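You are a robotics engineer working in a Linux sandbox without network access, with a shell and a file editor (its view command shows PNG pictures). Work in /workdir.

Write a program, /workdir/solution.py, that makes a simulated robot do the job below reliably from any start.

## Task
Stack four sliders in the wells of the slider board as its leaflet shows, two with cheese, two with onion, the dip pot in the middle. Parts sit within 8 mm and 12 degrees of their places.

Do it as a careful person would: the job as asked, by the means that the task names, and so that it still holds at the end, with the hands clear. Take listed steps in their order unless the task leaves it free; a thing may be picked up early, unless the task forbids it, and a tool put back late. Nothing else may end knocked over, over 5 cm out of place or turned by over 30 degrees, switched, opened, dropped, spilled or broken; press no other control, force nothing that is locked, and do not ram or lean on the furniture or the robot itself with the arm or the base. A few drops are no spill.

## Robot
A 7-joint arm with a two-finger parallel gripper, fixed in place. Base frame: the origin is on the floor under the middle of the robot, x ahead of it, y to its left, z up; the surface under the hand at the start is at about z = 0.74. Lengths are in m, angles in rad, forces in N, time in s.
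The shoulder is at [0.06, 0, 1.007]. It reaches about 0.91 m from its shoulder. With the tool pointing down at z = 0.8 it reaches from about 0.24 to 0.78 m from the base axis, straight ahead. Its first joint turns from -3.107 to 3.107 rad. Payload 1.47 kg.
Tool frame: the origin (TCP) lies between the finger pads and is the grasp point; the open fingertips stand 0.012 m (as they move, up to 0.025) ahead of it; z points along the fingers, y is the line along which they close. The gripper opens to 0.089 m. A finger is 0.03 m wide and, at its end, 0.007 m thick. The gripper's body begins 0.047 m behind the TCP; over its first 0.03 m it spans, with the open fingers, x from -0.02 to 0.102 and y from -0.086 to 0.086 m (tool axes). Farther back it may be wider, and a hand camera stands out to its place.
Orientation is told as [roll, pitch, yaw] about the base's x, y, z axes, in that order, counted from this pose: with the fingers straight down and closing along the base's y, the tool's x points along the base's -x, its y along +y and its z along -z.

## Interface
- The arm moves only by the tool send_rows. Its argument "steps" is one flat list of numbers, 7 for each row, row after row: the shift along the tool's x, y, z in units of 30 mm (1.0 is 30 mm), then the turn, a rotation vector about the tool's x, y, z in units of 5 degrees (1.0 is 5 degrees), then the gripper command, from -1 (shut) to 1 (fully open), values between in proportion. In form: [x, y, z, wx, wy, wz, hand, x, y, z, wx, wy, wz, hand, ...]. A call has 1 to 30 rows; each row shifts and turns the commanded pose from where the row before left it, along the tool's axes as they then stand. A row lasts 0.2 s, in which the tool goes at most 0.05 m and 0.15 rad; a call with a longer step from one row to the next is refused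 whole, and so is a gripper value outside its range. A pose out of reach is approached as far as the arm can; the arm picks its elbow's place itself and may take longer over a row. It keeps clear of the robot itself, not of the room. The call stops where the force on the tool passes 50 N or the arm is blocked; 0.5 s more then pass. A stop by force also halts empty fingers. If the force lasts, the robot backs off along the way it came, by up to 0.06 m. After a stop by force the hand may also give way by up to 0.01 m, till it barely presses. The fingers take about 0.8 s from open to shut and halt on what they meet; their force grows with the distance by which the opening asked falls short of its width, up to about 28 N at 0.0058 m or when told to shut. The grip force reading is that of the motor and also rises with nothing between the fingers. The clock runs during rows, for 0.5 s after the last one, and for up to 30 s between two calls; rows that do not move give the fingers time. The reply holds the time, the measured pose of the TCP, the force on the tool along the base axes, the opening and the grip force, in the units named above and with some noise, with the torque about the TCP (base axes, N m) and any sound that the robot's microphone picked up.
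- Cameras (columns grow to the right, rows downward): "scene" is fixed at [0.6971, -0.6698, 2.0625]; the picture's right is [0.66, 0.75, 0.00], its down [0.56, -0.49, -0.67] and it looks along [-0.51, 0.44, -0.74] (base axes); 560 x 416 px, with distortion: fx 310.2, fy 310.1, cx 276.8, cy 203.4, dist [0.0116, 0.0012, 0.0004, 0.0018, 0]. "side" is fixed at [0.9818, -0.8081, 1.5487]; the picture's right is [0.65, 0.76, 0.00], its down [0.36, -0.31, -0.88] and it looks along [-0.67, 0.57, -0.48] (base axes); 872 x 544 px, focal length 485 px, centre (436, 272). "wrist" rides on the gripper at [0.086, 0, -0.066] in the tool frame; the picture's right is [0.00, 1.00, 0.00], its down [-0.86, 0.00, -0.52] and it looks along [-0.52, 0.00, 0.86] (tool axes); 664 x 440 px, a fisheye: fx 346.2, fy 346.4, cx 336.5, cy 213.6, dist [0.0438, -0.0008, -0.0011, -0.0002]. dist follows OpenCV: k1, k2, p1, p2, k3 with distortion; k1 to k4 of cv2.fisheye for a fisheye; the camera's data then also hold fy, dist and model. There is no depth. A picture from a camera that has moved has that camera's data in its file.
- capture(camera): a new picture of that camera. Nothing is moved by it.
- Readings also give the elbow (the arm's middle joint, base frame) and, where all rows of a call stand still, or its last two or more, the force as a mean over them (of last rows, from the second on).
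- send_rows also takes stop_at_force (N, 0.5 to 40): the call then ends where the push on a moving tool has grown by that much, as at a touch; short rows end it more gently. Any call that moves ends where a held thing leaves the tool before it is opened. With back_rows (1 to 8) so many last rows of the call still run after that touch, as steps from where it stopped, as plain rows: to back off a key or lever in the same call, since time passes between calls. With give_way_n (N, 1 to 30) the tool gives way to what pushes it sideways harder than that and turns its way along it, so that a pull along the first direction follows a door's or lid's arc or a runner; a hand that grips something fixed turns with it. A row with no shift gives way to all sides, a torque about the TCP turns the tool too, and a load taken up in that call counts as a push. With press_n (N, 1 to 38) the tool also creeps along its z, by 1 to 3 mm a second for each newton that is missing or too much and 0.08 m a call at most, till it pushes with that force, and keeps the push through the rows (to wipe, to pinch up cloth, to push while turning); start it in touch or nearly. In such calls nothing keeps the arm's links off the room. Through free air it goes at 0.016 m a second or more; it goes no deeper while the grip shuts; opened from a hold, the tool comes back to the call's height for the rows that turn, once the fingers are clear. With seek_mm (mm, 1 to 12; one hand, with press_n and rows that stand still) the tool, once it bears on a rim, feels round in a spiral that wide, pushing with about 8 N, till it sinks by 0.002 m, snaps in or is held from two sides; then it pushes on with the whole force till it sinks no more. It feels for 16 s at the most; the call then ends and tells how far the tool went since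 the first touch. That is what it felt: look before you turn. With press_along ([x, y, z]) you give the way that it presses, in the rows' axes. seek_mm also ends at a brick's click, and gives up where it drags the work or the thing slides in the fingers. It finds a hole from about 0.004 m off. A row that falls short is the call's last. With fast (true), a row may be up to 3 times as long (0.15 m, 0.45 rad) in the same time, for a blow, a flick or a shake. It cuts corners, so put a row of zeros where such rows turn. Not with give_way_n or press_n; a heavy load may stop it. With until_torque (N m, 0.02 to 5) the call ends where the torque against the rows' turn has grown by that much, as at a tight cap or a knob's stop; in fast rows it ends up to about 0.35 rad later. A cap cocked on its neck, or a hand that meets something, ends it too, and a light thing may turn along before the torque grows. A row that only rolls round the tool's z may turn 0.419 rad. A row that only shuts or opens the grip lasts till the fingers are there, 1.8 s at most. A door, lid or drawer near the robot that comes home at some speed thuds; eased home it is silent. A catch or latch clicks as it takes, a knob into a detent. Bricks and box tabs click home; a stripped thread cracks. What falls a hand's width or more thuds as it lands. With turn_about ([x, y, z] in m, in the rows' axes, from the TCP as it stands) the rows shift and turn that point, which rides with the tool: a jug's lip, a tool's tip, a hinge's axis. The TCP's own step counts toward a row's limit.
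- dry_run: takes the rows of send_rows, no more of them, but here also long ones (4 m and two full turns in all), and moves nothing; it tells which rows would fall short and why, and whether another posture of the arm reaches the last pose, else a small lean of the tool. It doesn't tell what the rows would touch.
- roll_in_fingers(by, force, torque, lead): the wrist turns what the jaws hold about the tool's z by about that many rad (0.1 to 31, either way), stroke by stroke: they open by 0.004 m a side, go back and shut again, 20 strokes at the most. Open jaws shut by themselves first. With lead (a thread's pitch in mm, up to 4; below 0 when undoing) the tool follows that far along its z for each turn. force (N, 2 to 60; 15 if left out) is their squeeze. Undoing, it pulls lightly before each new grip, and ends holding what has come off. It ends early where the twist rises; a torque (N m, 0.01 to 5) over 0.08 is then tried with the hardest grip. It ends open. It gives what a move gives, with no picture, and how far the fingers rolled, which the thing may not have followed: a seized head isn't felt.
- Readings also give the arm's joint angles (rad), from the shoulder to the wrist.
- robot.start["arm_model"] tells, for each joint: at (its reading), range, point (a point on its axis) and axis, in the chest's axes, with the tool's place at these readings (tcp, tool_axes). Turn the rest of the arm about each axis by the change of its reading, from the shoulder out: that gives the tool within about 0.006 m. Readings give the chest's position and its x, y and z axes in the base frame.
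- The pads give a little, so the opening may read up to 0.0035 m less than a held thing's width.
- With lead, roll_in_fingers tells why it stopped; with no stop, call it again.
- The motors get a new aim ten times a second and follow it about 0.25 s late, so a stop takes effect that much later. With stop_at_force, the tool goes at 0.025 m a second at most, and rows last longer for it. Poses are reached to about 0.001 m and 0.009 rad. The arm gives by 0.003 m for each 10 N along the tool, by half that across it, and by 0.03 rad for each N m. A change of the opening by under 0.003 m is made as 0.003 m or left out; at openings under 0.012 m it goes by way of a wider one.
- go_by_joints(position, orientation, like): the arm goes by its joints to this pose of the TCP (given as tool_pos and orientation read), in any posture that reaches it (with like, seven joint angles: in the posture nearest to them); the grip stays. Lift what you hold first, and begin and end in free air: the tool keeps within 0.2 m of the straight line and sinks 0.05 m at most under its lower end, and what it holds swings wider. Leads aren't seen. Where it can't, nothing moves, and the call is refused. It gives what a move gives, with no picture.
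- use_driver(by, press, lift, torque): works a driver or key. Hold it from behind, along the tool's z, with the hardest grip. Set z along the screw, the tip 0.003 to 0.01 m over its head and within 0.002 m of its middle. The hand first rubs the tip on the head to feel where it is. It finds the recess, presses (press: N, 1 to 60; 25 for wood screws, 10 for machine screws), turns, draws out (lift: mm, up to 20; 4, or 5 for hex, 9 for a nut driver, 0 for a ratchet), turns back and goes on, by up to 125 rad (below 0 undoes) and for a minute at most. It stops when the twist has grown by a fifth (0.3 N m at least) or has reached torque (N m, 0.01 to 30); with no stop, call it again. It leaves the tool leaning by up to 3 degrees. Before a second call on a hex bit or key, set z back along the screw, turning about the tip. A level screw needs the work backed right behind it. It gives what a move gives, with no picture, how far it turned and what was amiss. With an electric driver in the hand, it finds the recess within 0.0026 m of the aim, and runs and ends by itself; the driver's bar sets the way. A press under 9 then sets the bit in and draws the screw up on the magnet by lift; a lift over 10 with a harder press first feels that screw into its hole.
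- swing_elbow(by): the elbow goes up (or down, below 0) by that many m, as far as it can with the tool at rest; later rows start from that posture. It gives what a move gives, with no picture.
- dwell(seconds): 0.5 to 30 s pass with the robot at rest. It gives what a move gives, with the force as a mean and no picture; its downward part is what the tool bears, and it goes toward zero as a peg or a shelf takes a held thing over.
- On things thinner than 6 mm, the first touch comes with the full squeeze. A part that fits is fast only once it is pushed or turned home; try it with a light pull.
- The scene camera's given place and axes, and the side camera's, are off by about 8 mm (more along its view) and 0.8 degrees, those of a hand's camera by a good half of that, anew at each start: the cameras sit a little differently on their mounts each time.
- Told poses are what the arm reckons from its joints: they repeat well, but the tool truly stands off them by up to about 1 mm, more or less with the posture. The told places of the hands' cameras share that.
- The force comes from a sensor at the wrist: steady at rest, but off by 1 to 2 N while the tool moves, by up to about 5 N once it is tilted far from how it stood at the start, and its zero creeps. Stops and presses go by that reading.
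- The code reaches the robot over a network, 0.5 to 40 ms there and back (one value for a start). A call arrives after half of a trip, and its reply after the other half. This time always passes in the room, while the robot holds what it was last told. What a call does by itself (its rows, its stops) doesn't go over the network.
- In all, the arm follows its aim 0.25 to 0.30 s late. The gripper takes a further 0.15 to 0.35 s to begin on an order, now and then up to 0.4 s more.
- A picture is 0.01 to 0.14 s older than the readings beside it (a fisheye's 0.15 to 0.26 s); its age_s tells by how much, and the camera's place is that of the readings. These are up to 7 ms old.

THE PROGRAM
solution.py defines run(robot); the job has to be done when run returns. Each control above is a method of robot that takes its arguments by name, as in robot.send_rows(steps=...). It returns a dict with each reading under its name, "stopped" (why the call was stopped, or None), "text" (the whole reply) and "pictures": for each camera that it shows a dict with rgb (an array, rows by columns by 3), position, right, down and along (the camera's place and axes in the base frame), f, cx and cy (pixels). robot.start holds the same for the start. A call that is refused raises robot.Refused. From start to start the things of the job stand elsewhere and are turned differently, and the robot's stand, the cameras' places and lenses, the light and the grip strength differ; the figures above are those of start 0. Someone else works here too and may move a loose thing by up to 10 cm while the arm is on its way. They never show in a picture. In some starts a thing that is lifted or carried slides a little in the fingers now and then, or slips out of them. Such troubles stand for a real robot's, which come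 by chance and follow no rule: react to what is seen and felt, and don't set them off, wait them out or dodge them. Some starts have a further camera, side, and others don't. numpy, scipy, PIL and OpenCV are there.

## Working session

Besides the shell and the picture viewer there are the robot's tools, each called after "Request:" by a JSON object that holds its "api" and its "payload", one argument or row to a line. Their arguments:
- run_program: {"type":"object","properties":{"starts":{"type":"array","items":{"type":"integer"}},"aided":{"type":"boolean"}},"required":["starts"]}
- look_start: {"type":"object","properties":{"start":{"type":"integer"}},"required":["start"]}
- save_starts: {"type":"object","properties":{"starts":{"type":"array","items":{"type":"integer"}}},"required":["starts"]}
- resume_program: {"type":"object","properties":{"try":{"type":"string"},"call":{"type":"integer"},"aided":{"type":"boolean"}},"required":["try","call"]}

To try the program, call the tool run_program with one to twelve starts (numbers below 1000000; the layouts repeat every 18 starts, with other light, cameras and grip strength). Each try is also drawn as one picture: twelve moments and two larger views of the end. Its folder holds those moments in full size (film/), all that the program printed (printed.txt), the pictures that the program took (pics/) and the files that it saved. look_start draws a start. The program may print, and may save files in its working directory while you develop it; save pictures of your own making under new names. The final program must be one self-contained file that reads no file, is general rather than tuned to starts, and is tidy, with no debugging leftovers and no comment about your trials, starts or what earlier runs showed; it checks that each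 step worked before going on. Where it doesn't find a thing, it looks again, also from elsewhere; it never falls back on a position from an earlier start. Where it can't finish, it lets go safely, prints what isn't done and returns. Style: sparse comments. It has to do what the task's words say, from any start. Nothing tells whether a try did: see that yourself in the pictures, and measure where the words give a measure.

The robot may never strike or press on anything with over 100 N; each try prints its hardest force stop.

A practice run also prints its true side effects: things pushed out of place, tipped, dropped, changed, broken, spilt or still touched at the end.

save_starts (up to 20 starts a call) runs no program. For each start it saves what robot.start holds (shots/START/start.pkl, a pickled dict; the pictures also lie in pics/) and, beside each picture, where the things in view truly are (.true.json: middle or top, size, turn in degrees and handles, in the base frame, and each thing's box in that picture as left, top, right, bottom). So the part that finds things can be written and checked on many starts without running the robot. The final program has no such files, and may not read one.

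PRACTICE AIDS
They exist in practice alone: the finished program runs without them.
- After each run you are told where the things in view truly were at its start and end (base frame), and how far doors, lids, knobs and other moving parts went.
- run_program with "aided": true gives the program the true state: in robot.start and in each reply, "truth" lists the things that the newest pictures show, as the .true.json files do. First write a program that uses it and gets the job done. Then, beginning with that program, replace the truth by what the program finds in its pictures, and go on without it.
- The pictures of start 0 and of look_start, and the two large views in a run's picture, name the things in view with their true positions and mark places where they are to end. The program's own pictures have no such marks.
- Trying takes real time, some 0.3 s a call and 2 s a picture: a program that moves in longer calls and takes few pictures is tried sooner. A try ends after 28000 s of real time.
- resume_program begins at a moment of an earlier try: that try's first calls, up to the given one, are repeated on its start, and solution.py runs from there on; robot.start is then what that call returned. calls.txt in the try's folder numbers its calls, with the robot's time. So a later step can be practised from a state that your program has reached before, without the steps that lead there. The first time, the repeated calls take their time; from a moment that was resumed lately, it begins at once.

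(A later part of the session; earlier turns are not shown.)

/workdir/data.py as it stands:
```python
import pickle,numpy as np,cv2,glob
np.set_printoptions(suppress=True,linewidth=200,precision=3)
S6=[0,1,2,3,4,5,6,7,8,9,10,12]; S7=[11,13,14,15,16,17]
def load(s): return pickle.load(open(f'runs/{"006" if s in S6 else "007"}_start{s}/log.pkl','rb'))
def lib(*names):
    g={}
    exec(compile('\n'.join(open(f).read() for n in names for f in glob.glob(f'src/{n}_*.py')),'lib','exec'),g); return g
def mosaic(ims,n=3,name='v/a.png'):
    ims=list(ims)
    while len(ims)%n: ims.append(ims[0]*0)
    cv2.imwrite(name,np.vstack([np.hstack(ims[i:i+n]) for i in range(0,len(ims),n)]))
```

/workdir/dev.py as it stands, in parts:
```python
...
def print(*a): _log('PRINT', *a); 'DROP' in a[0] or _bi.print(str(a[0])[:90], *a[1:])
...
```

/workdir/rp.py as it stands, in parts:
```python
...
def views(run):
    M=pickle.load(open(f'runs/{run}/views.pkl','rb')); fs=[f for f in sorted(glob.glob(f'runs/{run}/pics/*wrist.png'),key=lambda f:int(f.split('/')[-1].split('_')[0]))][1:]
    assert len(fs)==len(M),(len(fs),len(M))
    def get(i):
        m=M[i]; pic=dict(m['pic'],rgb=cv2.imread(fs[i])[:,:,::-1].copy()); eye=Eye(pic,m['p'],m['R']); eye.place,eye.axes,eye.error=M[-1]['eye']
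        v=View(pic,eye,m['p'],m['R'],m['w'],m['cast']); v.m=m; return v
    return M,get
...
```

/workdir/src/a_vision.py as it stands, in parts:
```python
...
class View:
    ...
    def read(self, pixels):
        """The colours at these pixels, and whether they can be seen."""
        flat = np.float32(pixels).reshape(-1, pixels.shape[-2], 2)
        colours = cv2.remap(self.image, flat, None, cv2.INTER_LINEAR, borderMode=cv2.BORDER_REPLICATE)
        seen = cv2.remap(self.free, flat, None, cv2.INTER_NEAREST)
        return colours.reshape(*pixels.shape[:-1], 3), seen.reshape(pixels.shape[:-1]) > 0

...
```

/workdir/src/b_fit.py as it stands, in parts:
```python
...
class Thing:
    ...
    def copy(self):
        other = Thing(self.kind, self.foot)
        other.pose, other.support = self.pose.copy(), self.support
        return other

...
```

```bash
cd /workdir; cat src/e_job.py
```

```text
ORDER = ('pot', 'base', 'patty', 'onion', 'cheese', 'top')
NAMES = dict(pot='dip pot', base='bun base', patty='patty', onion='onion', cheese='cheese', top='bun top')
# Wells count (away from the robot, to the left) from the middle of the board.
RECIPE = {
    (0, 0): ('pot',),
    (1, 1): ('base', 'patty', 'onion', 'top'),
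    (1, -1): ('base', 'patty', 'onion', 'top'),
    (-1, 1): ('base', 'patty', 'cheese', 'top'),
    (-1, -1): ('base', 'patty', 'cheese', 'top'),
}
WELL_PITCH, WELL_FLOOR = 0.052, 0.012
# The opening to ask for, the opening that it gives on the part, and the fingertips' height over its foot.
GRIPS = {
    'pot': (0.0322, 0.035, 0.012),
    'base': (0.053, 0.0548, 0.006),
    'patty': (0.0525, 0.0544, 0.003),
    'onion': (0.046, 0.0477, -0.0015),
    'cheese': (0.042, 0.0437, -0.001),
    'top': (0.053, 0.0548, 0.002),
}
PLAY = 0.014
STEEPEST = 0.68
# Where to look for parts, in the board's frame.
NEARBY = [(0.05, -0.24), (0.07, 0), (0.05, 0.22), (-0.16, 0.22), (-0.18, 0), (-0.16, -0.24)]
FARTHER = [(-0.2, -0.42), (-0.05, -0.36), (0.12, -0.36), (0.16, -0.12), (0.16, 0.12), (0.12, 0.34),
           (-0.05, 0.32), (-0.2, 0.36), (-0.22, 0.12), (-0.05, 0.1), (-0.05, -0.12), (-0.22, -0.14)]
HAND_CORNERS = np.array([[0.105, 0.03, -0.047], [0.105, -0.03, -0.047], [0.02, 0.086, -0.047], [0.02, -0.086, -0.047]])


class Job:
    def __init__(self, robot):
        self.robot, self.arm = robot, Arm(robot)
        self.eye = Eye(robot.start['pictures']['wrist'], self.arm.position, self.arm.rotation)
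        self.cast = self.board = self.held = None
        self.levels = dict.fromkeys(RECIPE, 0)
        self.loose, self.vacated, self.attempts, self.tries = [], [], [], Counter()

    def look(self):
        self.arm.wait()
        picture = self.robot.capture(camera='wrist')['pictures']['wrist']
        return View(picture, self.eye, self.arm.position, self.arm.rotation, self.arm.width, self.cast)

    def look_at(self, point, distance, twist=0.0):
        heading = azimuth(point)
        tilt = np.interp(np.hypot(*(point - SHOULDER)[:2]), [0.3, 0.55], [0, 0.42]) * np.cos(twist)
        for outward in np.arange(0, 0.7, 0.04):
            rotation = turn(-outward * unit(heading + np.pi / 2)) @ facing(heading + twist, tilt)
            position = point - rotation @ (self.eye.place + distance * self.eye.axes[:, 2])
            position[2] = max(position[2], TRAVEL)
            if within_reach(position, rotation):
                break
        else:
            return None
        if np.hypot(*(position - SHOULDER)[:2]) < 0.22:
            position[:2] = (SHOULDER + 0.22 * unit(heading))[:2]
        self.arm.open_to(WIDEST)
        try:
            self.arm.travel(position, rotation)
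        except Setback as setback:
            print(f'Leaving out a view: {setback}.')
            return None
        return self.look()

    def looks(self, points, distance, twists=(0.0,)):
        views = [self.look_at(point, distance, twist) for point in points for twist in twists]
        return [view for view in views if view]

    def seat(self, well, level):
        height = WELL_FLOOR + sum(Thing(kind, [0, 0, 0]).height for kind in RECIPE[well][:level])
        foot = self.board.world([*np.multiply(well, WELL_PITCH), height])
        return Thing(RECIPE[well][level], foot, self.board.pose[5])

    def placed(self):
        return [self.seat(well, level) for well in RECIPE for level in range(self.levels[well])]

    def missing(self):
        return [(kind, well) for kind in ORDER for well in RECIPE if kind in RECIPE[well][self.levels[well]:]]

    def find_board(self, eye=None):
        """Find the board, first where the room's camera suggests. Gives the views that it was fitted to."""
        hint = spot_board(View(self.robot.capture(camera='scene')['pictures']['scene']))
        points = [thing.foot for thing in (hint, self.board) if thing]
        points += [[0, 0, TABLE] + 0.55 * unit(azimuth(self.arm.position) + a) for a in (0, -0.7, 0.7, -1.4, 1.4)]
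        for point in points:
            view = self.look_at(point, 0.38)
            board = view and spot_board(view)
            if not board:
                continue
            heading = self.board.pose[5] if any(self.levels.values()) else azimuth(board.foot)
            board.pose[5] = heading + wrap(board.pose[5] - heading, np.pi / 2)
            self.board, self.cast = board, view.cast
            views = self.looks([board.top], 0.33) + self.looks([board.top], 0.235, (1.5, 0, -1.5))
            views = [view.without(self.placed()) for view in views]
            if not views:
                continue
            if eye:
                eye.error[:] = 0
            adjust([board], views, freedom('board', 0.02, 0.003), eye, (25, 15, 8, 5, 3, 2.5))
            if is_there(board, views):
                return views
        raise Setback('the board was not found')

    def prepare(self):
        """Calibrate the wrist camera on the board from all sides, and note the loose parts."""
        for _ in range(3):
            views, around = self.find_board(self.eye), self.survey(NEARBY, 0.35)
            adjust([self.board], views + around, freedom('board', 0.005, 0.003), self.eye, (8, 5, 3, 2.5))
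            if self.board.support > 0.75:
                return self.take_stock(around)
        raise Setback('the camera could not be calibrated on the board')

    def view_board(self):
        for attempt in range(3):
            if attempt:
                self.find_board()
            view = self.look_at(self.board.top, 0.25)
            board = view and follow(self.board, view.without(self.placed() + self.loose), 0.002, height=0)
            if board:
                self.board = board
                return view
        raise Setback('the board cannot be seen')

    def board_stays(self, view):
        """Whether each of the board's edges in view still has wood within it and none beyond."""
        view = view.without([*self.placed(), *self.loose, self.in_hand()])
        points, out, _ = self.board.outline(view)
        side_shows = ((view.camera()[0] - self.board.foot) @ self.board.rotation * out).sum(1) > self.board.radius
        bands = np.array([points - 0.004 * out, points + 0.005 * out - np.outer(side_shows, self.board.height * UP)])
        colours, seen = view.read(view.project(self.board.world(bands)))
        light, red, yellow = np.moveaxis(colours, -1, 0)
        wood = (red > 0.1 * light) & (red > yellow)
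        wrong, seen = np.reshape([seen & (wood != [[True], [False]]), seen], (2, 8, -1)).sum(-1)
        return np.all(wrong <= 0.6 * seen + 2)

    def is_real(self, part):
        """Behind the board stands the leaflet, with pictures of the parts."""
        behind = (part.foot - self.board.foot) @ unit(self.board.pose[5]) > 0.13
        return not behind or (part.support > 0.76 and part.foot[2] < TABLE + 0.017)

    def take_stock(self, views):
        kinds = [kind for kind in ORDER if any(kind == other for other, _ in self.missing())]
        taken = self.placed() + [Thing('patty', self.seat(well, 0).foot) for well in RECIPE if not self.levels[well]]
        found = [part for part in find_parts(views, kinds, self.board)
                 if self.is_real(part) and not any(map(part.coincides, taken))]
        self.loose = [part for part in self.loose if not any(map(part.coincides, found))] + found

    def survey(self, spots, distance):
        return self.looks([self.board.world([*spot, 0]) for spot in spots], distance)

    def look_around(self, point):
        points = [[*point[:2], TABLE + 0.02] + side * unit(azimuth(point) + np.pi / 2) for side in (-0.06, 0.06)]
        self.take_stock(self.looks(points, 0.28))

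    def supply(self, kind):
        """The loose parts of a kind; if none is known, look farther and farther."""
        for search in (None, (NEARBY, 0.35), (FARTHER, 0.3), (NEARBY + FARTHER, 0.22)):
            if search:
                self.take_stock(self.survey(*search))
            parts = [part for part in self.loose if part.kind == kind]
            if parts:
                return parts
        raise Setback(f'no {NAMES[kind]} was found')

    def can_work(self, point, position, rotation):
        """Whether the tool, working on a point, is within its reach and clear of the leaflet behind the board."""
        if rotation[2, 0] < -0.02 or rotation[2, 2] > -np.cos(STEEPEST):
            return False
        ahead = unit(self.board.pose[5])
        wall = max(0.125, (point - self.board.foot) @ ahead + 0.05)
        corners = position + HAND_CORNERS @ rotation.T - self.board.foot
        return ((corners @ ahead - 0.577 * corners[:, 2]).max() < wall - 0.02 and within_reach(position, rotation)
                and within_reach(np.array([*position[:2], TRAVEL]), rotation))

    def grip_pose(self, part, grip):
        """The tool's pose on a part, from its rotation on a level one: the pads meet it near their lower corner."""
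        _, width, height = GRIPS[part.kind]
        tip, rotation = tip_length(width), part.tilt @ grip
        tips = np.array([[x, y, tip] for x in (-0.015, 0.015) for y in (-width / 2 - 0.007, width / 2 + 0.007)])
        offset = -grip @ [-np.clip(0.02 * grip[2, 0], -0.006, 0.006), 0, tip - 0.004]
        offset[2] = height - (tips @ grip[2]).min()
        position = part.foot + part.tilt @ offset
        sunk = self.board.foot[2] + 0.0007 - position[2] - (tips @ rotation[2]).min()
        return position + UP * max(sunk, 0), rotation

    def finger_gap(self, part, position, rotation):
        side, tip = part.radius + PLAY / 2, tip_length(GRIPS[part.kind][1])
        spots = [[x, sign * (side + y), tip - z] for x in (-0.015, 0, 0.015) for sign in (-1, 1)
                 for y, z in ((0, 0), (0.008, 0), (0.015, 0.01), (0.03, 0.04))]
        spots = position + np.vstack([spots, HAND_CORNERS]) @ rotation.T
        others = [other for other in (self.board, *self.placed(), *self.loose)
                  if not part.coincides(other) and other.peak > part.foot[2] + 0.003]
        return min([np.maximum(other.distance(spots), spots[:, 2] - other.peak).min() for other in others] + [1])

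    def plan_grip(self, part, seat):
        """The grip with the most room, the least twist and the least tilt, and whether it can seat the part."""
        radial, options = azimuth(part.foot), []
        headings = radial + np.radians(np.arange(-90, 91, 7.5))
        if part.kind == 'cheese':
            headings = radial + wrap(part.pose[5] - radial + np.array([0, np.pi / 2]), np.pi)
        for heading in headings:
            for tilt in np.radians(np.arange(-40, 80, 2) if part.lean else np.arange(0, 40, 2)):
                grip = facing(heading, tilt)
                position, rotation = self.grip_pose(part, grip)
                if not self.can_work(part.foot, position, rotation):
                    continue
                seats = self.can_work(seat.foot, *self.grip_pose(seat, facing(seat.pose[5], tilt)))
                if seats or part.lean:
                    cost = 0.5 * abs(heading - radial) + 2 * abs(tilt) + 25 * rotation[2, 1] ** 2 + 2 * (not seats)
                    cost += 400 * max(0.006 - self.finger_gap(part, position, rotation), 0)
                    cost += sum(1.5 * np.cos(heading - failed) ** 4 for place, failed in self.attempts
                                if np.linalg.norm(place - part.foot) < 0.01)
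                    options.append((cost, grip, seats))
                if seats:
                    break
        if not options:
            raise Setback(f'the {NAMES[part.kind]} is out of reach')
        return min(options, key=lambda option: option[0])[1:]

    def holding(self, kind):
        for _ in range(3):
            if self.arm.squeeze > 1 and abs(self.arm.width - GRIPS[kind][1]) < 0.0035:
                return True
            self.arm.wait()
        return False

    def hover(self, part, grip):
        position, rotation = self.grip_pose(part, grip)
        return position + part.tilt[:, 2] * (part.height + 0.008 - GRIPS[part.kind][2]), rotation

    def approach(self, part, seat):
        """Look at the part from above, then from close by; if it leans otherwise than thought, plan anew."""
        views, planned, close = [], None, False
        self.arm.open_to(2 * part.radius + PLAY)
        for _ in range(7):
            if planned is None or np.linalg.norm(part.pose[3:5] - planned.pose[3:5]) > 0.07:
                (grip, seats), planned, close = self.plan_grip(part, seat), part, False
                self.arm.travel(*self.hover(part, grip))
            elif close:
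                return part, grip, seats
            else:
                close = True
                if stopped := self.arm.move(*self.hover(part, grip), step=0.005, touch=4):
                    self.attempts.append((part.foot, yaw_of(grip @ FLIP)))
                    raise Setback(f'the arm was held up ({stopped})')
            views.append(self.look())
            seen = follow(part, views[-1], 0.008 if close else 0.015)
            if seen is None:
                raise Setback(f'the {NAMES[part.kind]} is no longer where it was seen')
            part = settle_pose(seen, views, 0.004)
            if part.kind == 'cheese':
                grip = about_z(wrap(part.pose[5] - yaw_of(grip @ FLIP), np.pi / 2)) @ grip
        raise Setback(f'it is unclear how the {NAMES[part.kind]} lies')

    def pick(self, part, seat):
        arm, name = self.arm, NAMES[part.kind]
        part, grip, seats = self.approach(part, seat)
        self.attempts.append((part.foot, yaw_of(grip @ FLIP)))
        above, rotation = self.hover(part, grip)
        if np.linalg.norm(arm.position - above) > 0.0015:
            arm.go(above, rotation)
        position, rotation = self.grip_pose(part, grip)
        if arm.move(position, rotation, step=0.003, touch=3.5) and arm.position[2] > position[2] + 0.003:
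            raise Setback(f'the fingers met something beside the {name}')
        arm.close(GRIPS[part.kind][0])
        if not self.holding(part.kind):
            raise Setback(f'the {name} was not gripped')
        self.keep(part)
        if not part.lean and part.foot[2] < TABLE + 0.012 and self.board.distance(part.foot) > 0:
            self.vacated.append(part.foot)
        if not seats:
            raise Setback(f'the {name} leans too far and has to be set down first')

    def keep(self, part):
        self.held = part, self.arm.position, self.arm.rotation

    def in_hand(self, position=None, rotation=None):
        """The held part's pose with the tool as it stands, or at another pose."""
        part, pivot, axes = self.held
        if position is None:
            position, rotation = self.arm.position, self.arm.rotation
        return part.moved(rotation @ axes.T, pivot, position)

    def bring(self, foot, rotation, **options):
        """Take the held part's foot to a point. Tells whether a touch stopped it."""
        part = self.held[0]
        for _ in range(3):
            position = foot - self.in_hand(np.zeros(3), rotation).foot
            stopped = self.arm.move(position, rotation, **options)
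            if not self.holding(part.kind):
                raise Setback(f'the {NAMES[part.kind]} slipped out of the fingers')
            if not stopped and np.linalg.norm(self.arm.position - position) < 0.008:
                return False
            if stopped and options.get('touch') and 'left the tool' not in stopped:
                return True
            if 'left the tool' not in (stopped or ''):
                break
        raise Setback(f'the arm was held up ({stopped})')

    def upright(self, seat):
        """The tool's rotation that holds the part level and square with the board."""
        part = self.in_hand()
        rotation = self.arm.rotation
        if part.lean > 0.04:
            rotation = turn([*-part.pose[3:5], 0]) @ rotation
        spin = seat.pose[5] - yaw_of(rotation @ FLIP)
        if part.kind == 'cheese':
            spin += wrap(seat.pose[5] - part.pose[5] - spin, np.pi / 2)
        return about_z(spin) @ rotation

    def carry(self, goal, rotation):
        part = self.in_hand()
        path = np.linspace(part.foot, goal, 30)
        below = [other.peak for other in (self.board, *self.placed(), *self.loose)
                 if other.distance(path).min() < 0.06]
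        height = max(part.foot[2], goal[2], *below) + 0.016 + part.radius * part.lean
        self.bring(np.array([*part.foot[:2], height]), self.arm.rotation, step=0.015)
        self.bring(np.array([*goal[:2], height]), rotation, step=0.025)

    def measure_hold(self, view):
        """See whether the part sits as it was gripped, or has slid along or across the fingers."""
        guesses = []
        for axis, doubt in ((None, 0), (2, 0.08), (0, 0.18)):
            part = self.in_hand()
            if axis is not None:
                slide_onto(part, view, 0.01, axes=[self.arm.rotation[:, axis]])
            adjust([part], [view], freedom(part.kind, 0.001, 0.001), widths=(4, 3, 2.5))
            guesses.append((part.support - doubt, part))
        best = max(guesses, key=lambda guess: guess[0])[1]
        if best.support > 0.4:
            self.keep(best)

    def place(self, well):
        level = self.levels[well]
        seat = self.seat(well, level)
        name = NAMES[seat.kind]
        self.carry(seat.foot, self.upright(seat))
        self.bring(seat.foot + 0.014 * UP, self.arm.rotation, step=0.004, touch=3)
        for nudge in ((0, 0), (0, 0), (1, 0), (-1, 0), (0, 1), (0, -1)):
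            view = self.look()
            self.measure_hold(view)
            if self.tries[well, level] < 4 and not self.board_stays(view):
                raise Setback('the board is no longer where it was seen')
            foot, rotation = seat.foot + seat.rotation[:, :2] @ nudge * 0.0015, self.upright(seat)
            self.bring(foot + 0.0075 * UP, rotation, step=0.003, touch=3)
            if not self.bring(foot - 0.012 * UP, rotation, step=0.001, touch=2.5):
                raise Setback(f'nothing was felt under the {name}')
            if level > 0 or self.in_hand().foot[2] < foot[2] + 0.003:
                break
            self.bring(self.in_hand().foot + 0.008 * UP, rotation, step=0.004)
        else:
            raise Setback(f'the {name} does not go into its well')
        if self.in_hand().foot[2] > foot[2] + 0.008:
            raise Setback(f'something lies where the {name} belongs')
        self.let_go()
        self.levels[well] += 1

    def let_go(self):
        self.arm.release(2 * self.held[0].radius + PLAY)
        self.held = None
        self.arm.rise()

    def resting_place(self):
        """A free place for the held part, and the tool's rotation that rights it as far as it can."""
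        part = self.in_hand()
        places = sorted(self.vacated, key=lambda foot: np.linalg.norm(foot - part.foot))
        places += [self.seat(well, 0).foot for well in RECIPE if not self.levels[well]]
        places = [foot for foot in places if all(other.distance(foot) > part.radius + 0.01 for other in self.loose)]
        for share in np.linspace(1, 0, 11):
            righted = turn([*-share * part.pose[3:5], 0]) @ self.arm.rotation
            for foot in places:
                rotation = about_z(azimuth(foot) - yaw_of(righted @ FLIP)) @ righted
                if self.can_work(foot, foot - self.in_hand(np.zeros(3), rotation).foot, rotation):
                    return foot, rotation
        raise Setback('there is no free place')

    def make_safe(self):
        """Set down what is held and lift the hand. Tells where to look for the part."""
        arm = self.arm
        if self.held and self.holding(self.held[0].kind):
            try:
                self.carry(*self.resting_place())
            except Setback:
                pass
            arm.move(arm.position - UP * (self.in_hand().foot[2] - TABLE + 0.005), step=0.002, touch=2.5)
            self.let_go()
        elif arm.squeeze > 0.8:
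            arm.release(arm.width + 0.01)
        self.held = None
        point = arm.position + 0.02 * arm.rotation[:, 2]
        arm.rise()
        return point

    def sits(self, well, level, view):
        seat = self.seat(well, level)
        part = follow(seat, view, 0.01, height=0.001, lean=0.03)
        slack = 1 if self.tries[well, level] < 3 else 1.4
        return (part and np.linalg.norm(part.foot - seat.foot) < 0.0045 * slack and part.lean < 0.11 * slack
                and abs(part.pose[5] - seat.pose[5]) < 0.11 * slack)

    def covered(self, thing):
        return any(part.foot[2] > thing.top[2] - 0.6 * thing.height and thing.distance(part.foot) < 0.8 * part.radius
                   for part in self.loose)

    def inspect(self):
        """Check the board and the uppermost part in each well; what is out of place counts as loose again."""
        view = self.view_board()
        for well, level in self.levels.items():
            fallen = [part for part in self.loose
                      if level < len(RECIPE[well]) and self.seat(well, level).coincides(part)]
            if fallen and self.sits(well, level, view):
                self.loose.remove(fallen[0])
                self.levels[well] += 1
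            elif level and not self.covered(seat := self.seat(well, level - 1)):
                if self.sits(well, level - 1, view) or any(
                        self.sits(well, level - 1, other) for other in self.looks([seat.top], 0.22, (0, 1.0))):
                    continue
                self.levels[well] -= 1
                self.look_around(seat.top)
                if self.covered(seat) and not any(map(seat.coincides, self.loose)):
                    self.levels[well] += 1

    def choose(self):
        """The next well and its part: a part that has strayed onto the board, else the well farthest from any."""
        kind = self.missing()[0][0]
        parts = self.supply(kind)
        parts = [part for part in parts if not self.covered(part)] or parts
        strays = [part for part in parts if self.board.distance(part.foot) < 0.015]
        parts, choices = strays or parts, []
        for well in [well for other, well in self.missing() if other == kind]:
            gaps = [np.hypot(*(part.foot - self.seat(well, self.levels[well]).foot)[:2]) for part in parts]
            choices.append((min(gaps), well, parts[np.argmin(gaps)]))
        choices.sort(key=lambda choice: choice[0])
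        return choices[0 if strays else -1][1:]

    def recover(self):
        for last in (False, False, True):
            try:
                self.look_around(self.make_safe())
                return self.inspect()
            except Setback:
                if last:
                    raise

    def work(self):
        self.prepare()
        while self.missing():
            well, part = self.choose()
            self.tries[well, self.levels[well]] += 1
            if self.tries[well, self.levels[well]] > 10:
                raise Setback(f'the {NAMES[part.kind]} could not be placed')
            self.loose.remove(part)
            try:
                self.pick(part, self.seat(well, self.levels[well]))
                self.place(well)
                self.inspect()
            except Setback as setback:
                print(f'Trying again: {setback}.')
                self.recover()


def run(robot):
    job = Job(robot)
    try:
        job.work()
        job.arm.rise(TRAVEL + 0.06)
    except (Setback, robot.Refused) as setback:
        print(f'Stopping: {setback}.')
        try:
            job.make_safe()
        except (Setback, robot.Refused) as further:
            print(f'The hand may not be clear: {further}.')
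    missing = Counter(NAMES[kind] for kind, _ in job.missing())
    if missing:
        print('Not done:', ', '.join(f'{count} x {name}' for name, count in missing.items()))
    else:
        print('Done: four sliders and the dip pot are on the board.')
```

```bash
cd /workdir; cat dev.py; echo ------; cat ev3.sh; echo -----; cat rp.py; echo -----; cat ts.py; echo -----; cat es.py; echo ----; cat mo.py; echo; cat chk.py; ls runs | tail -40
```

```text
import pickle as _pk, time as _tm, traceback as _tb, builtins as _bi
_LOG = open('trace.txt', 'w'); _VIEWS = []; _ST = {'truth': None, 'time': 0, 'n': 0}
_K = {'dip pot': 'pot', 'bun base': 'base', 'grilled patty': 'patty', 'cheese square': 'cheese', 'onion slice': 'onion', 'bun top': 'top', 'slider board': 'board'}
def _log(*a): _bi.print('%6.1f' % _ST['time'], *a, file=_LOG); _LOG.flush()
def print(*a): _log('PRINT', *a); 'DROP' in a[0] or _bi.print(str(a[0])[:90], *a[1:])
def _cmp(t):
    if t is None: return 'None'
    s = '%s %s lean %.1f sup %.2f' % (t.kind, np.round(t.foot * 1000, 1).tolist(), np.degrees(t.lean), t.support)
    T = [x for x in _ST['truth'] or [] if _K.get(x['name']) == t.kind]
    if T:
        x = min(T, key=lambda x: np.linalg.norm(x['centre'] - t.foot)); d = (t.world([0, 0, t.height / 2]) - x['centre']) * 1000
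        s += ' ERR %s tilt %s' % (np.round(d, 1).tolist(), x['tilt'])
        if t.kind in SQUARE: s += ' dyaw %.1f' % np.degrees(wrap(t.pose[5] - np.radians(x['yaw']), np.pi / 2))
    return s
_note = Arm.note
def note(self, r):
    out = _note(self, r); _ST['time'] = r['time']; _ST['n'] += 1
    if r.get('truth'): _ST['truth'] = r['truth']
    _log('   .', _ST['n'], r['tool_pos'], r['orientation'], 'F', r['contact_force'], 'w', r['grip_width'], r['gripper_force'], 'q', ' '.join('%.1f' % q for q in r['joint angles']), (out or '')[:70]); return out
Arm.note = note
_unw = Arm.unwind
def _unwind(self): _log('UNWIND', self.joints); _unw(self)
Arm.unwind = _unwind
_look = Job.look
def look(self):
    v = _look(self); _ST['n'] += 1
    _VIEWS.append(dict(pic={k: x for k, x in v.picture.items() if k != 'rgb'}, p=v.position, R=v.rotation, w=self.arm.width, truth=_ST['truth'], eye=(self.eye.place, self.eye.axes, self.eye.error.copy()), cast=self.cast,
                       board=self.board and self.board.pose.copy(), levels=dict(self.levels), held=self.held and (self.held[0].kind, self.in_hand().pose), loose=[(t.kind, t.pose.copy()) for t in self.loose]))
    _log('PIC', len(_VIEWS) - 1); return v
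Job.look = look
def _wrapf(name):
    f = globals()[name]
    def g(*a, **k):
        r = f(*a, **k)
        if name == 'follow' or _ST.get('pick'): _log(name, _cmp(r) if r else 'None ' + _cmp(a[0]))
        return r
    globals()[name] = g
_wrapf('follow'); _wrapf('settle_pose')
def _wrapm(name, before=None, after=None):
    f = getattr(Job, name)
    def g(self, *a, **k):
        if before: before(self, *a)
        try: r = f(self, *a, **k)
        finally:
            if name == 'pick': _ST['pick'] = False
        if after: after(self, r, *a)
        return r
    setattr(Job, name, g)
_wrapm('pick', lambda s, p, seat: (_ST.update(pick=True), _log('PICK', _cmp(p))), lambda s, r, *a: _log('GRIPPED', s.arm.width, s.arm.squeeze))
def _plog(s, r, p, seat):
    pos, R = s.grip_pose(p, r[0])
    _log('PLAN twist %.0f tilt %.0f rel %.0f roll %.0f seats %s gap %.1f' % (np.degrees(twist_of(p.foot, R)), np.degrees(np.arcsin(R[2, 0])), np.degrees(np.arcsin(r[0][2, 0])), np.degrees(np.arcsin(R[2, 1])), r[1], 1000 * s.finger_gap(p, pos, R)))
_wrapm('plan_grip', None, _plog)
_wrapm('resting_place', None, lambda s, r: _log('REST', r[0].round(3), 'lean %.0f' % np.degrees(s.in_hand(np.zeros(3), r[1]).lean)))
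_wrapm('measure_hold', lambda s, v: _log('HOLD0', _cmp(s.in_hand())), lambda s, r, v: _log('HOLD1', _cmp(s.in_hand())))
_wrapm('let_go', lambda s: _log('LETGO', _cmp(s.in_hand())))
_wrapm('place', lambda s, w: _log('PLACE', w, _cmp(s.seat(w, s.levels[w]))), lambda s, r, w: _log('PLACED', w, _cmp(s.seat(w, s.levels[w] - 1))))
_wrapm('prepare', None, lambda s, r: _log('CALIB', _cmp(s.board), np.round(s.eye.error * 1000, 1)))
_wrapm('find_board', None, lambda s, r, *a: _log('BOARD', _cmp(s.board), np.round(s.eye.error * 1000, 1)))
_wrapm('take_stock', None, lambda s, r, v: [_log('STOCK', _cmp(t)) for t in s.loose])
_wrapm('sits', None, lambda s, r, w, l, v: r or _log('NOTSIT', w, l))
_run = run
def run(robot):
    t0 = _tm.process_time()
    try: _run(robot)
    except Exception: _log(_tb.format_exc()); raise
    finally: _log('CPU', _tm.process_time() - t0); _pk.dump(_VIEWS, open('views.pkl', 'wb'))
_init = Job.__init__
def _resume_init(self, robot):
    _init(self, robot); _ST['truth'] = robot.start.get('truth')
    T = robot.start.get('truth') or []
    if robot.start['time'] > 1 and T:
        b = [x for x in T if x['name'] == 'slider board'][0]; c = np.array(b['centre'])
        self.board = Thing('board', [*c[:2], TABLE], azimuth(c) + wrap(np.radians(b['yaw']) - azimuth(c), np.pi / 2))
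        for w in RECIPE:
            for l in range(len(RECIPE[w])):
                s = self.seat(w, l)
                if any(_K.get(x['name']) == s.kind and np.linalg.norm(x['centre'] - s.world([0, 0, s.height / 2])) < 0.005 for x in T): self.levels[w] = l + 1
        _log('RESUME', self.levels)
Job.__init__ = _resume_init
_work = Job.work
def _short_work(self):
    if self.robot.start['time'] > 1:
        n = len(self.missing()); m = self.missing
        def choose(c=self.choose):
            if n - len(m()) >= 1 and not any(self.board.distance(p.foot) < 0 for p in self.loose) or sum(self.tries.values()) >= 4: raise Setback('DEV END')
            return c()
        self.choose = choose
    _work(self)
Job.work = _short_work
_DROP = float('DROPRATE'); _rng = np.random.default_rng()
_place = Job.place
def _dropping_place(self, well):
    part = self.in_hand(); seat = self.seat(well, self.levels[well]); n = self.tries[well, self.levels[well]]
    if n == 1 and _rng.random() < (_DROP if part.kind != 'pot' else min(2 * _DROP, 1)):
        path = np.linspace(part.foot, seat.foot, 200); d = self.board.distance(path)
        u = _rng.random()
        k = np.argmin(abs(d - _rng.uniform(-0.005, 0.9 * part.radius))) if u < 0.4 else _rng.integers(0, 200) if u < 0.7 else _rng.integers(0, 90)
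        below = [o.peak for o in (self.board, *self.placed(), *self.loose) if o.distance(path).min() < 0.06]
        h = max(part.foot[2], seat.foot[2], *below) + 0.016
        self.bring(np.array([*part.foot[:2], h]), self.arm.rotation, step=0.015)
        self.bring(np.array([*path[k, :2], h]), self.arm.rotation, step=0.025)
        _log('DROP', part.kind, path[k].round(3), 'd %.0f' % (1000 * d[k]), 'h %.3f' % h)
        self.arm.release(self.arm.width + 0.007)
        raise Setback('DROP')
    _place(self, well)
if _DROP: Job.place = _dropping_place
------
#!/bin/bash
# events of a run
grep -E "${3:-PICK|PLAN.*False|follow None|PRINT|DROP [a-z]|REST|PLACED|NOTSIT|Error|File}" runs/$1/trace.txt | grep -v "again: DROP" | sed -E 's/(PLACED \([-0-9, ]*\) \w+).*/\1/' | cut -c1-${2:-110}
-----
from data import *
G=lib('a','b','c','d','e'); globals().update(G)
def views(run):
    M=pickle.load(open(f'runs/{run}/views.pkl','rb')); fs=[f for f in sorted(glob.glob(f'runs/{run}/pics/*wrist.png'),key=lambda f:int(f.split('/')[-1].split('_')[0]))][1:]
    assert len(fs)==len(M),(len(fs),len(M))
    def get(i):
        m=M[i]; pic=dict(m['pic'],rgb=cv2.imread(fs[i])[:,:,::-1].copy()); eye=Eye(pic,m['p'],m['R']); eye.place,eye.axes,eye.error=M[-1]['eye']
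        v=View(pic,eye,m['p'],m['R'],m['w'],m['cast']); v.m=m; return v
    return M,get
def mk(kind,pose): t=Thing(kind,[0,0,0]); t.pose[:]=pose; return t
def draw(v,things=(),txt='',k=1):
    im=v.picture['rgb'][:,:,::-1].copy(); im[v.free==0]=im[v.free==0]//2+np.uint8([60,0,0]); im=cv2.resize(im,None,fx=k,fy=k,interpolation=cv2.INTER_CUBIC)
    for t in things:
        P,px,n,w,seen=find_edges(t,v,2.5); q=v.project(t.world(P))
        for a,b,ww,s in zip(q,px,w,seen):
            if s: cv2.circle(im,tuple(np.round((a+.5)*k-.5).astype(int)),1,(0,255,0) if ww*np.exp(-(np.linalg.norm(a-b)/2)**2)>.5 else (0,0,255),-1)
    cv2.putText(im,txt,(4,16),0,0.55,(0,255,0),1); return im
def job(m):
    j=Job.__new__(Job); j.board=mk('board',m['board']); j.levels=m['levels']; j.loose=[mk(*x) for x in m['loose']]; return j
-----
# replay take_stock on given pictures
from rp import *
import sys
for a in sys.argv[1:]:
    run,pics=a.split(':'); M,get=views(run); pics=[int(x) for x in pics.split(',')]
    j=job(M[pics[-1]]); j.loose=[]; j.take_stock([get(i) for i in pics])
    print(a,[(t.kind,(t.foot*1000).round().tolist(),round(t.support,2)) for t in j.loose if j.board.distance(t.foot)<0.05], len(j.loose))
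-----
# evaluate take_stock on survey pictures under extra gain
from rp import *
import sys,time,os
from multiprocessing import Pool
K = {'dip pot': 'pot', 'bun base': 'base', 'grilled patty': 'patty', 'cheese square': 'cheese', 'onion slice': 'onion', 'bun top': 'top'}
N=dict(pot=1,base=4,patty=4,onion=2,cheese=2,top=4)
def one(a):
    run,gain=a; cv2.setNumThreads(1)
    M,get=views(run); 
    idx=[i for i in range(len(M)) if not M[i]['loose']][-6:] if False else range(5,11)
    vs=[]
    for i in idx:
        v=get(i); m=M[i]; pic=dict(v.picture,rgb=np.clip(v.picture['rgb']*gain,0,255).astype(np.uint8))
        vs.append(View(pic,v.eye,m['p'],m['R'],m['w'],m['cast']))
    j=job(M[11]); j.levels=dict.fromkeys(RECIPE,0); j.loose=[]; t0=time.process_time(); j.take_stock(vs)
    T=[(K[x['name']],np.array(x['centre'])) for x in M[10]['truth'] if x['name'] in K]
    c=Counter(t.kind for t in j.loose); odd=[]
    for t in j.loose:
        d=[np.hypot(*(p-t.foot)[:2]) for k,p in T if k==t.kind]; o=[np.hypot(*(p-t.foot)[:2]) for k,p in T if k!=t.kind]
        if (min(d)>0.008 and (t.kind not in('onion','top') or min(d)>0.15 or min(o)<0.02)): odd.append((t.kind,(t.foot*1000).round().tolist(),round(t.support,2)))
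    diff={k:c[k]-n for k,n in N.items() if c[k]!=n}
    return run,gain,diff,odd,time.process_time()-t0
if __name__=='__main__':
    gains=[float(g) for g in sys.argv[1].split(',')]
    runs=[r.split('/')[-1] for g in sys.argv[2:] for r in sorted(glob.glob('runs/'+g)) if '022_start33' not in r and '023_start42' not in r]
    tot=Counter();tt=0
    with Pool(2) as p:
        for run,gain,diff,odd,t in p.imap(one,[(r,g) for g in gains for r in runs]):
            if diff or odd: print(run,gain,diff,odd,flush=True)
            tot[gain,'miss']+=-sum(min(x,0) for x in diff.values()); tot[gain,'odd']+=len(odd); tt=max(tt,t)
    print(len(runs),dict(tot),tt)
----
from rp import *
import sys
run,pics=sys.argv[1].split(':'); M,get=views(run)
ims=[get(int(i)).picture['rgb'][:,:,::-1].copy() for i in pics.split(',')]
mosaic(ims,int(sys.argv[2]) if len(sys.argv)>2 else 3)

# summary of runs from their traces
import sys,re,numpy as np
for run in sys.argv[1:]:
    L=open(f'runs/{run}/trace.txt').read().split('\n'); g=lambda k:[l for l in L if k in l]
    sq={}
    kind=None
    for l in L:
        m=re.search(r'PICK (\w+)',l)
        if m: kind=m[1]
        m=re.search(r'GRIPPED (\S+) (\S+)',l)
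        if m: sq.setdefault(kind,[]).append(float(m[2]))
    gaps=[float(l.split()[-1]) for l in g('PLAN')]; tilts=[float(l.split()[5]) for l in g('PLAN')]
    fi=[i for i,l in enumerate(L) if 'CALIB' in l]; st=sum('STOCK' in l for l in L[:fi[0]]) if fi else 0
    print(run,'stock',st,'pics',len(g(' PIC ')),'picks',len(g('PICK')),'holds',len(g('HOLD1')),'notsit',len(g('NOTSIT')),'none',len(g('follow None')),'unwind',len(g('UNWIND')),'gap %.1f tilt %.0f'%(min(gaps),max(tilts)),' '.join('%s %.1f-%.1f'%(k,min(v),max(v)) for k,v in sq.items()))
023_start38
023_start39
023_start40
023_start41
023_start42
029_start103
029_start106
029_start134
029_start140
029_start42
029_start56
029_start68
029_start97
030_start106
030_start117
030_start137
030_start57
030_start58
030_start72
030_start87
030_start97
031_start216
031_start217
031_start218
031_start219
031_start220
031_start221
031_start222
031_start223
031_start224
032_start216
032_start222
033_start222
034_start216
035_start216
036_start222
037_start0
037_start3
037_start6
037_start9
```

```bash
cd /workdir; ./ev3.sh 037_start0 130 'DROP [a-z]|PIC|PRINT' | awk '$1>790' | head -30; echo; ./ev3.sh 037_start3 130 'DROP [a-z]|PIC|PRINT' | awk '$1>880' | head -30; echo;  ./ev3.sh 037_start6 130 'DROP [a-z]|PIC|PRINT' | sed -n 10,30p; ls runs/037_start0
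```

```text
 794.0 PIC 109
 794.0 PICK top [321.9, 730.9, 743.1] lean 0.0 sup 0.98 ERR [58.9, 70.9, -0.4] tilt 0
 798.0 PIC 110
 803.7 PIC 111
 813.7 DROP top [0.439 0.619 0.769] d -4 h 0.805
 822.2 PIC 112
 825.3 PIC 113
 828.5 PIC 114
 828.5 PICK top [261.3, 659.5, 742.3] lean 0.0 sup 0.99 ERR [-1.7, -0.5, -1.2] tilt 0
 831.7 PIC 115
 837.6 PIC 116
 852.5 PIC 117
 862.9 PIC 118
 862.9 PICK top [165.1, 568.3, 743.1] lean 0.0 sup 0.99 ERR [-1.9, 0.3, -0.4] tilt 0
 866.5 PIC 119
 872.2 PIC 120
 887.1 PIC 121
 897.2 PIC 122
 897.2 PICK top [246.3, 383.1, 741.0] lean 0.0 sup 0.97 ERR [-0.7, 0.1, 1.5] tilt 0
 900.6 PIC 123
 905.7 PIC 124
 918.4 PIC 125
 928.2 PIC 126
 931.3 PIC 127
 934.9 PIC 128
 937.9 PIC 129
 940.8 PIC 130
 944.4 PIC 131
 947.4 PIC 132
 950.8 PIC 133

 885.0 PIC 128
 896.1 DROP top [0.307 0.527 0.769] d -4 h 0.805
 905.3 PIC 129
 907.7 PIC 130
 910.4 PIC 131
 910.4 PICK top [129.4, 592.5, 744.1] lean 0.0 sup 0.97 ERR [-0.6, -0.5, 0.6] tilt 0
 913.6 PIC 132
 918.6 PIC 133
 931.8 PIC 134
 941.7 PIC 135
 941.7 PICK top [78.4, 535.5, 752.4] lean 4.7 sup 0.98 ERR [7.5, -2.1, 8.8] tilt 0
 945.0 PIC 136
 946.9 PIC 137
 951.9 PIC 138
 961.3 DROP top [0.137 0.489 0.755] d 79 h 0.803
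 970.3 PIC 139
 972.5 PIC 140
 977.3 PIC 141
 977.3 PICK top [134.9, 488.3, 744.0] lean 0.0 sup 0.96 ERR [-1.1, -0.7, 0.5] tilt 0
 980.4 PIC 142
 986.3 PIC 143
 998.6 PIC 144
1008.8 PIC 145
1008.8 PICK top [7.9, 479.2, 743.8] lean 0.0 sup 0.97 ERR [-1.1, -0.8, 0.3] tilt 0
1012.5 PIC 146
1017.5 PIC 147
1028.6 DROP top [0.275 0.503 0.78 ] d -2 h 0.805
1038.2 PIC 148
1040.4 PIC 149
1043.5 PIC 150

  42.4 PIC 9
  46.2 PIC 10
  46.2 PICK pot [214.7, 383.1, 739.1] lean 0.0 sup 0.95 ERR [-0.3, 0.1, -0.9] tilt 0
  58.8 PIC 11
  63.7 PIC 12
  74.7 DROP pot [0.277 0.453 0.745] d 8 h 0.773
  84.1 PIC 13
  86.4 PIC 14
  91.8 PIC 15
  94.8 PIC 16
  98.5 PIC 17
 102.2 PIC 18
 105.2 PIC 19
 108.8 PIC 20
 111.9 PIC 21
 122.7 PIC 22
 126.0 PIC 23
 129.2 PIC 24
 132.9 PIC 25
 136.5 PIC 26
 139.3 PIC 27
calls.txt
film
film.png
pics
printed.txt
solution.py
trace.txt
views.pkl
```

```bash
cd /workdir; python - <<'E'
from rp import *
ims=[]
for run,pics in (('037_start0',(112,113)),('037_start3',(129,130)),('037_start6',(13,14))):
    M,get=views(run)
    ims+=[get(i).picture['rgb'][:,:,::-1].copy() for i in pics]
mosaic(ims,2)
E
```

```text
(no output)
```

View /workdir/v/a.png

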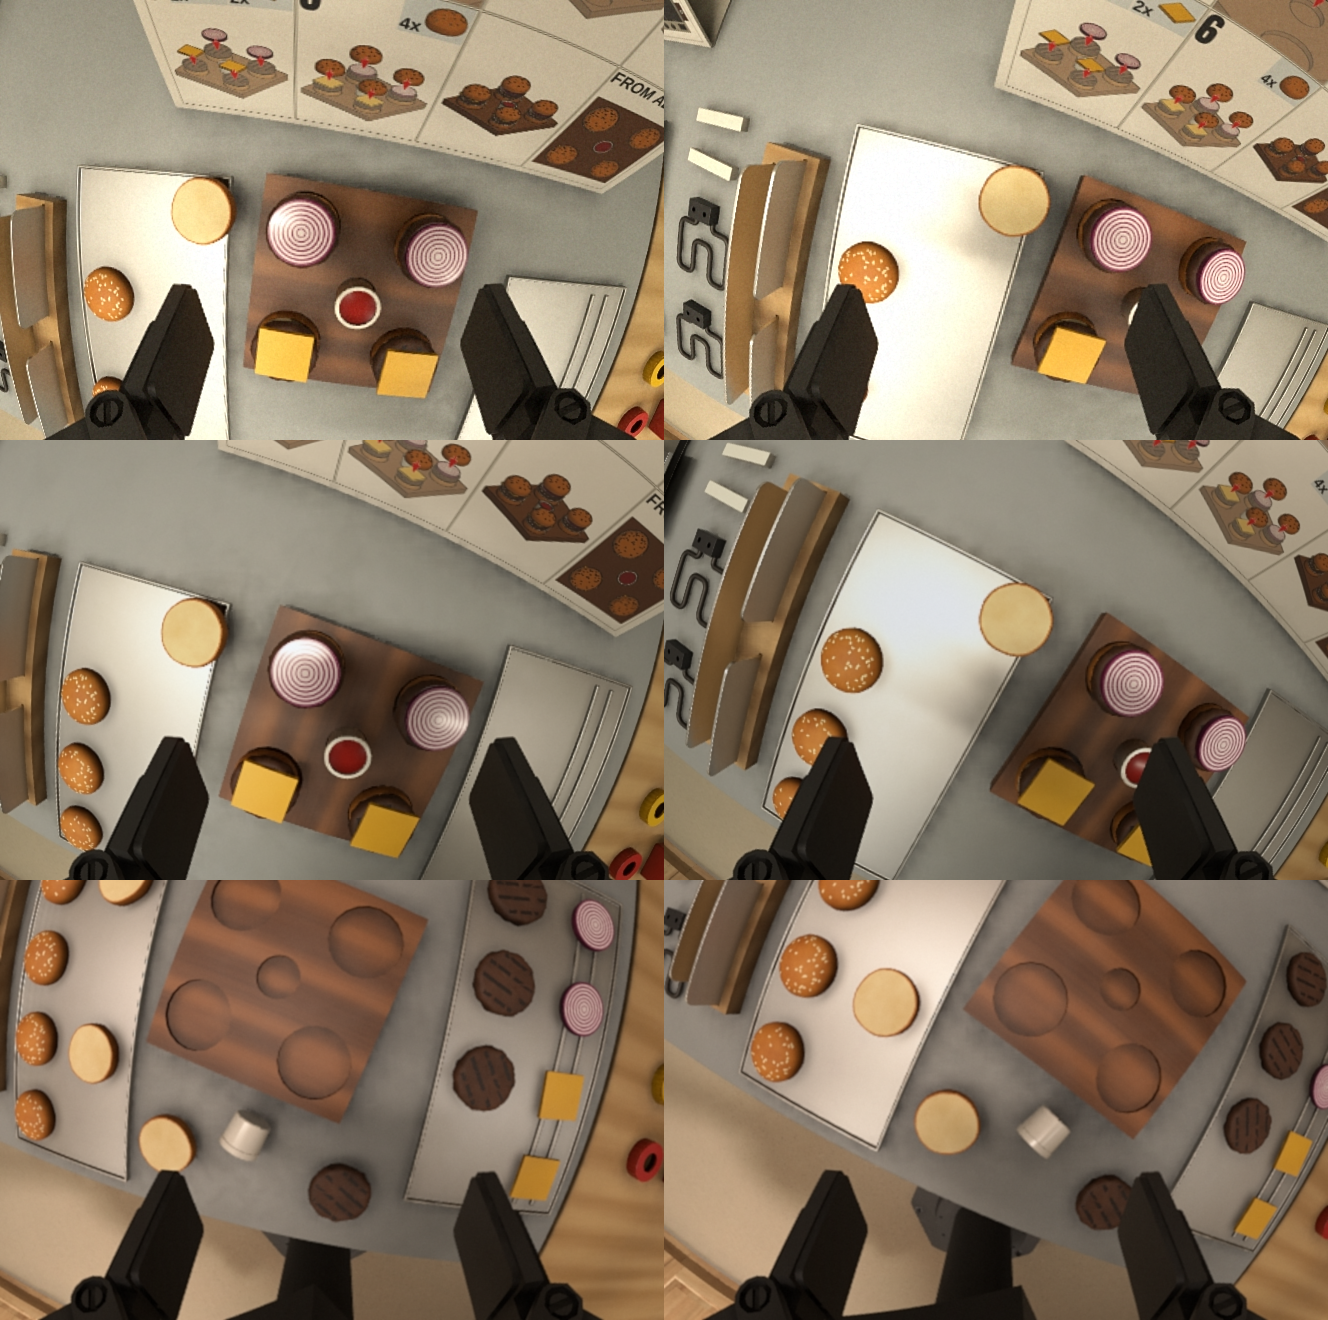

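```bash
cd /workdir; python - <<'E'
import glob,re,os
n=0;runs=0
for f in sorted(glob.glob('runs/*/trace.txt')):
    t=open(f).read()
    run=f.split('/')[1]
    if 'DROP' in t or 'RESUME' in t or 'CALIB' not in t: continue
    runs+=1
    L=t.split('\n')
    for i,l in enumerate(L):
        if 'slipped' in l and 'PRINT' in l:
            n+=1
            # last gripped
            g=max(k for k in range(i) if 'GRIPPED' in L[k])
            mv=[x for x in L[g:i] if '   . ' in x]
            tg=float(L[g].split()[0])
            pos=re.findall(r'\[([^\]]*)\]',mv[-1])[0]
            p0=re.findall(r'\[([^\]]*)\]',[x for x in L[:g] if '   . ' in x][-1])[0]
            k=next((k for k,x in enumerate(mv) if 'left' in x),None)
            nxt=next((x for x in L[i:] if 'PICK' in x),'')
            print(run,l.split('the ')[1].split(' slipped')[0],'move',k,'of',len(mv),'t+%.1f'%(float(mv[k or -1].split()[0])-tg),'from',p0,'at',pos,'|',' '.join(nxt.split()[2:3]+nxt.split()[6:8]+nxt.split()[-2:]))
print(runs,n)
E
```

```text
014_start4 patty move 4 of 8 t+7.8 from 0.3012, 0.3185, 0.7703 at 0.1843, 0.5215, 0.8028 | 
014_start5 cheese move 1 of 5 t+3.1 from 0.4128, 0.1647, 0.772 at 0.3811, 0.3001, 0.8209 | cheese lean 0.0 dyaw -0.2
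017_start11 dip pot move 0 of 4 t+4.3 from 0.2368, 0.2214, 0.7769 at 0.2369, 0.2214, 0.8104 | pot lean 0.0 tilt 0
017_start4 patty move 0 of 4 t+4.4 from 0.4265, 0.4302, 0.7734 at 0.4269, 0.4297, 0.8269 | patty lean 0.0 tilt 0
017_start7 bun base move 1 of 5 t+2.7 from 0.1355, 0.4939, 0.7733 at 0.2218, 0.5028, 0.8271 | base lean 0.0 tilt 6
017_start8 bun top move 1 of 5 t+3.2 from 0.1151, 0.4714, 0.7642 at 0.2509, 0.5403, 0.8289 | top lean 0.0 tilt 0
018_start14 bun base move 1 of 5 t+2.7 from 0.2353, 0.5748, 0.7728 at 0.3118, 0.5849, 0.8252 | base lean 0.0 tilt 0
019_start26 onion move 1 of 5 t+3.1 from 0.4848, 0.4529, 0.771 at 0.393, 0.5526, 0.8187 | onion lean 0.0 tilt 0
019_start26 bun top move 1 of 5 t+3.2 from -0.0468, 0.6188, 0.7672 at 0.0408, 0.6327, 0.8494 | top lean 0.0 tilt 0
022_start28 patty move 0 of 4 t+4.0 from 0.4815, 0.5042, 0.777 at 0.4815, 0.5046, 0.8134 | patty lean 0.0 tilt 0
022_start30 bun top move 1 of 5 t+2.6 from 0.0718, 0.6802, 0.768 at 0.1371, 0.6307, 0.8269 | top lean 0.0 tilt 0
022_start30 bun top move 1 of 5 t+2.5 from 0.0992, 0.662, 0.7675 at 0.1766, 0.6045, 0.8271 | top lean 0.0 tilt 0
022_start31 patty move 1 of 5 t+2.5 from 0.3101, 0.1803, 0.7692 at 0.3284, 0.2728, 0.822 | patty lean 11.0 tilt 0
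022_start31 onion move 1 of 5 t+4.4 from 0.5446, 0.2982, 0.7714 at 0.3577, 0.5239, 0.8186 | onion lean 0.0 tilt 0
022_start34 cheese move 0 of 4 t+4.5 from 0.5024, 0.1706, 0.771 at 0.5025, 0.1707, 0.8199 | cheese lean 0.0 dyaw 0.2
029_start42 patty move 0 of 4 t+4.5 from 0.5601, 0.4891, 0.7739 at 0.5602, 0.4889, 0.8255 | patty lean 0.0 tilt 0
030_start106 bun top move None of 4 t+4.3 from 0.1447, 0.5261, 0.769 at 0.1439, 0.5252, 0.8288 | top lean 0.0 tilt 0
030_start106 bun top move 1 of 5 t+3.5 from 0.1431, 0.5262, 0.7694 at 0.2691, 0.4503, 0.8296 | top lean 0.0 tilt 0
030_start137 onion move 1 of 5 t+3.2 from 0.5175, 0.2553, 0.7714 at 0.4691, 0.3777, 0.8198 | onion lean 0.0 tilt 0
030_start87 onion move 1 of 5 t+3.2 from 0.6618, 0.4214, 0.7736 at 0.5655, 0.5237, 0.8217 | onion lean 0.0 tilt 0
030_start97 patty move 1 of 5 t+2.8 from 0.3542, 0.2246, 0.77 at 0.3322, 0.3413, 0.8228 | patty lean 8.4 tilt 10
032_start216 cheese move None of 9 t+13.0 from 0.5355, 0.2085, 0.7711 at 0.3815, 0.4671, 0.8106 | cheese lean 0.0 dyaw -0.3
032_start222 bun top move 1 of 5 t+3.4 from 0.1613, 0.6979, 0.7677 at 0.297, 0.6008, 0.8293 | top lean 0.0 tilt 5
60 23
```

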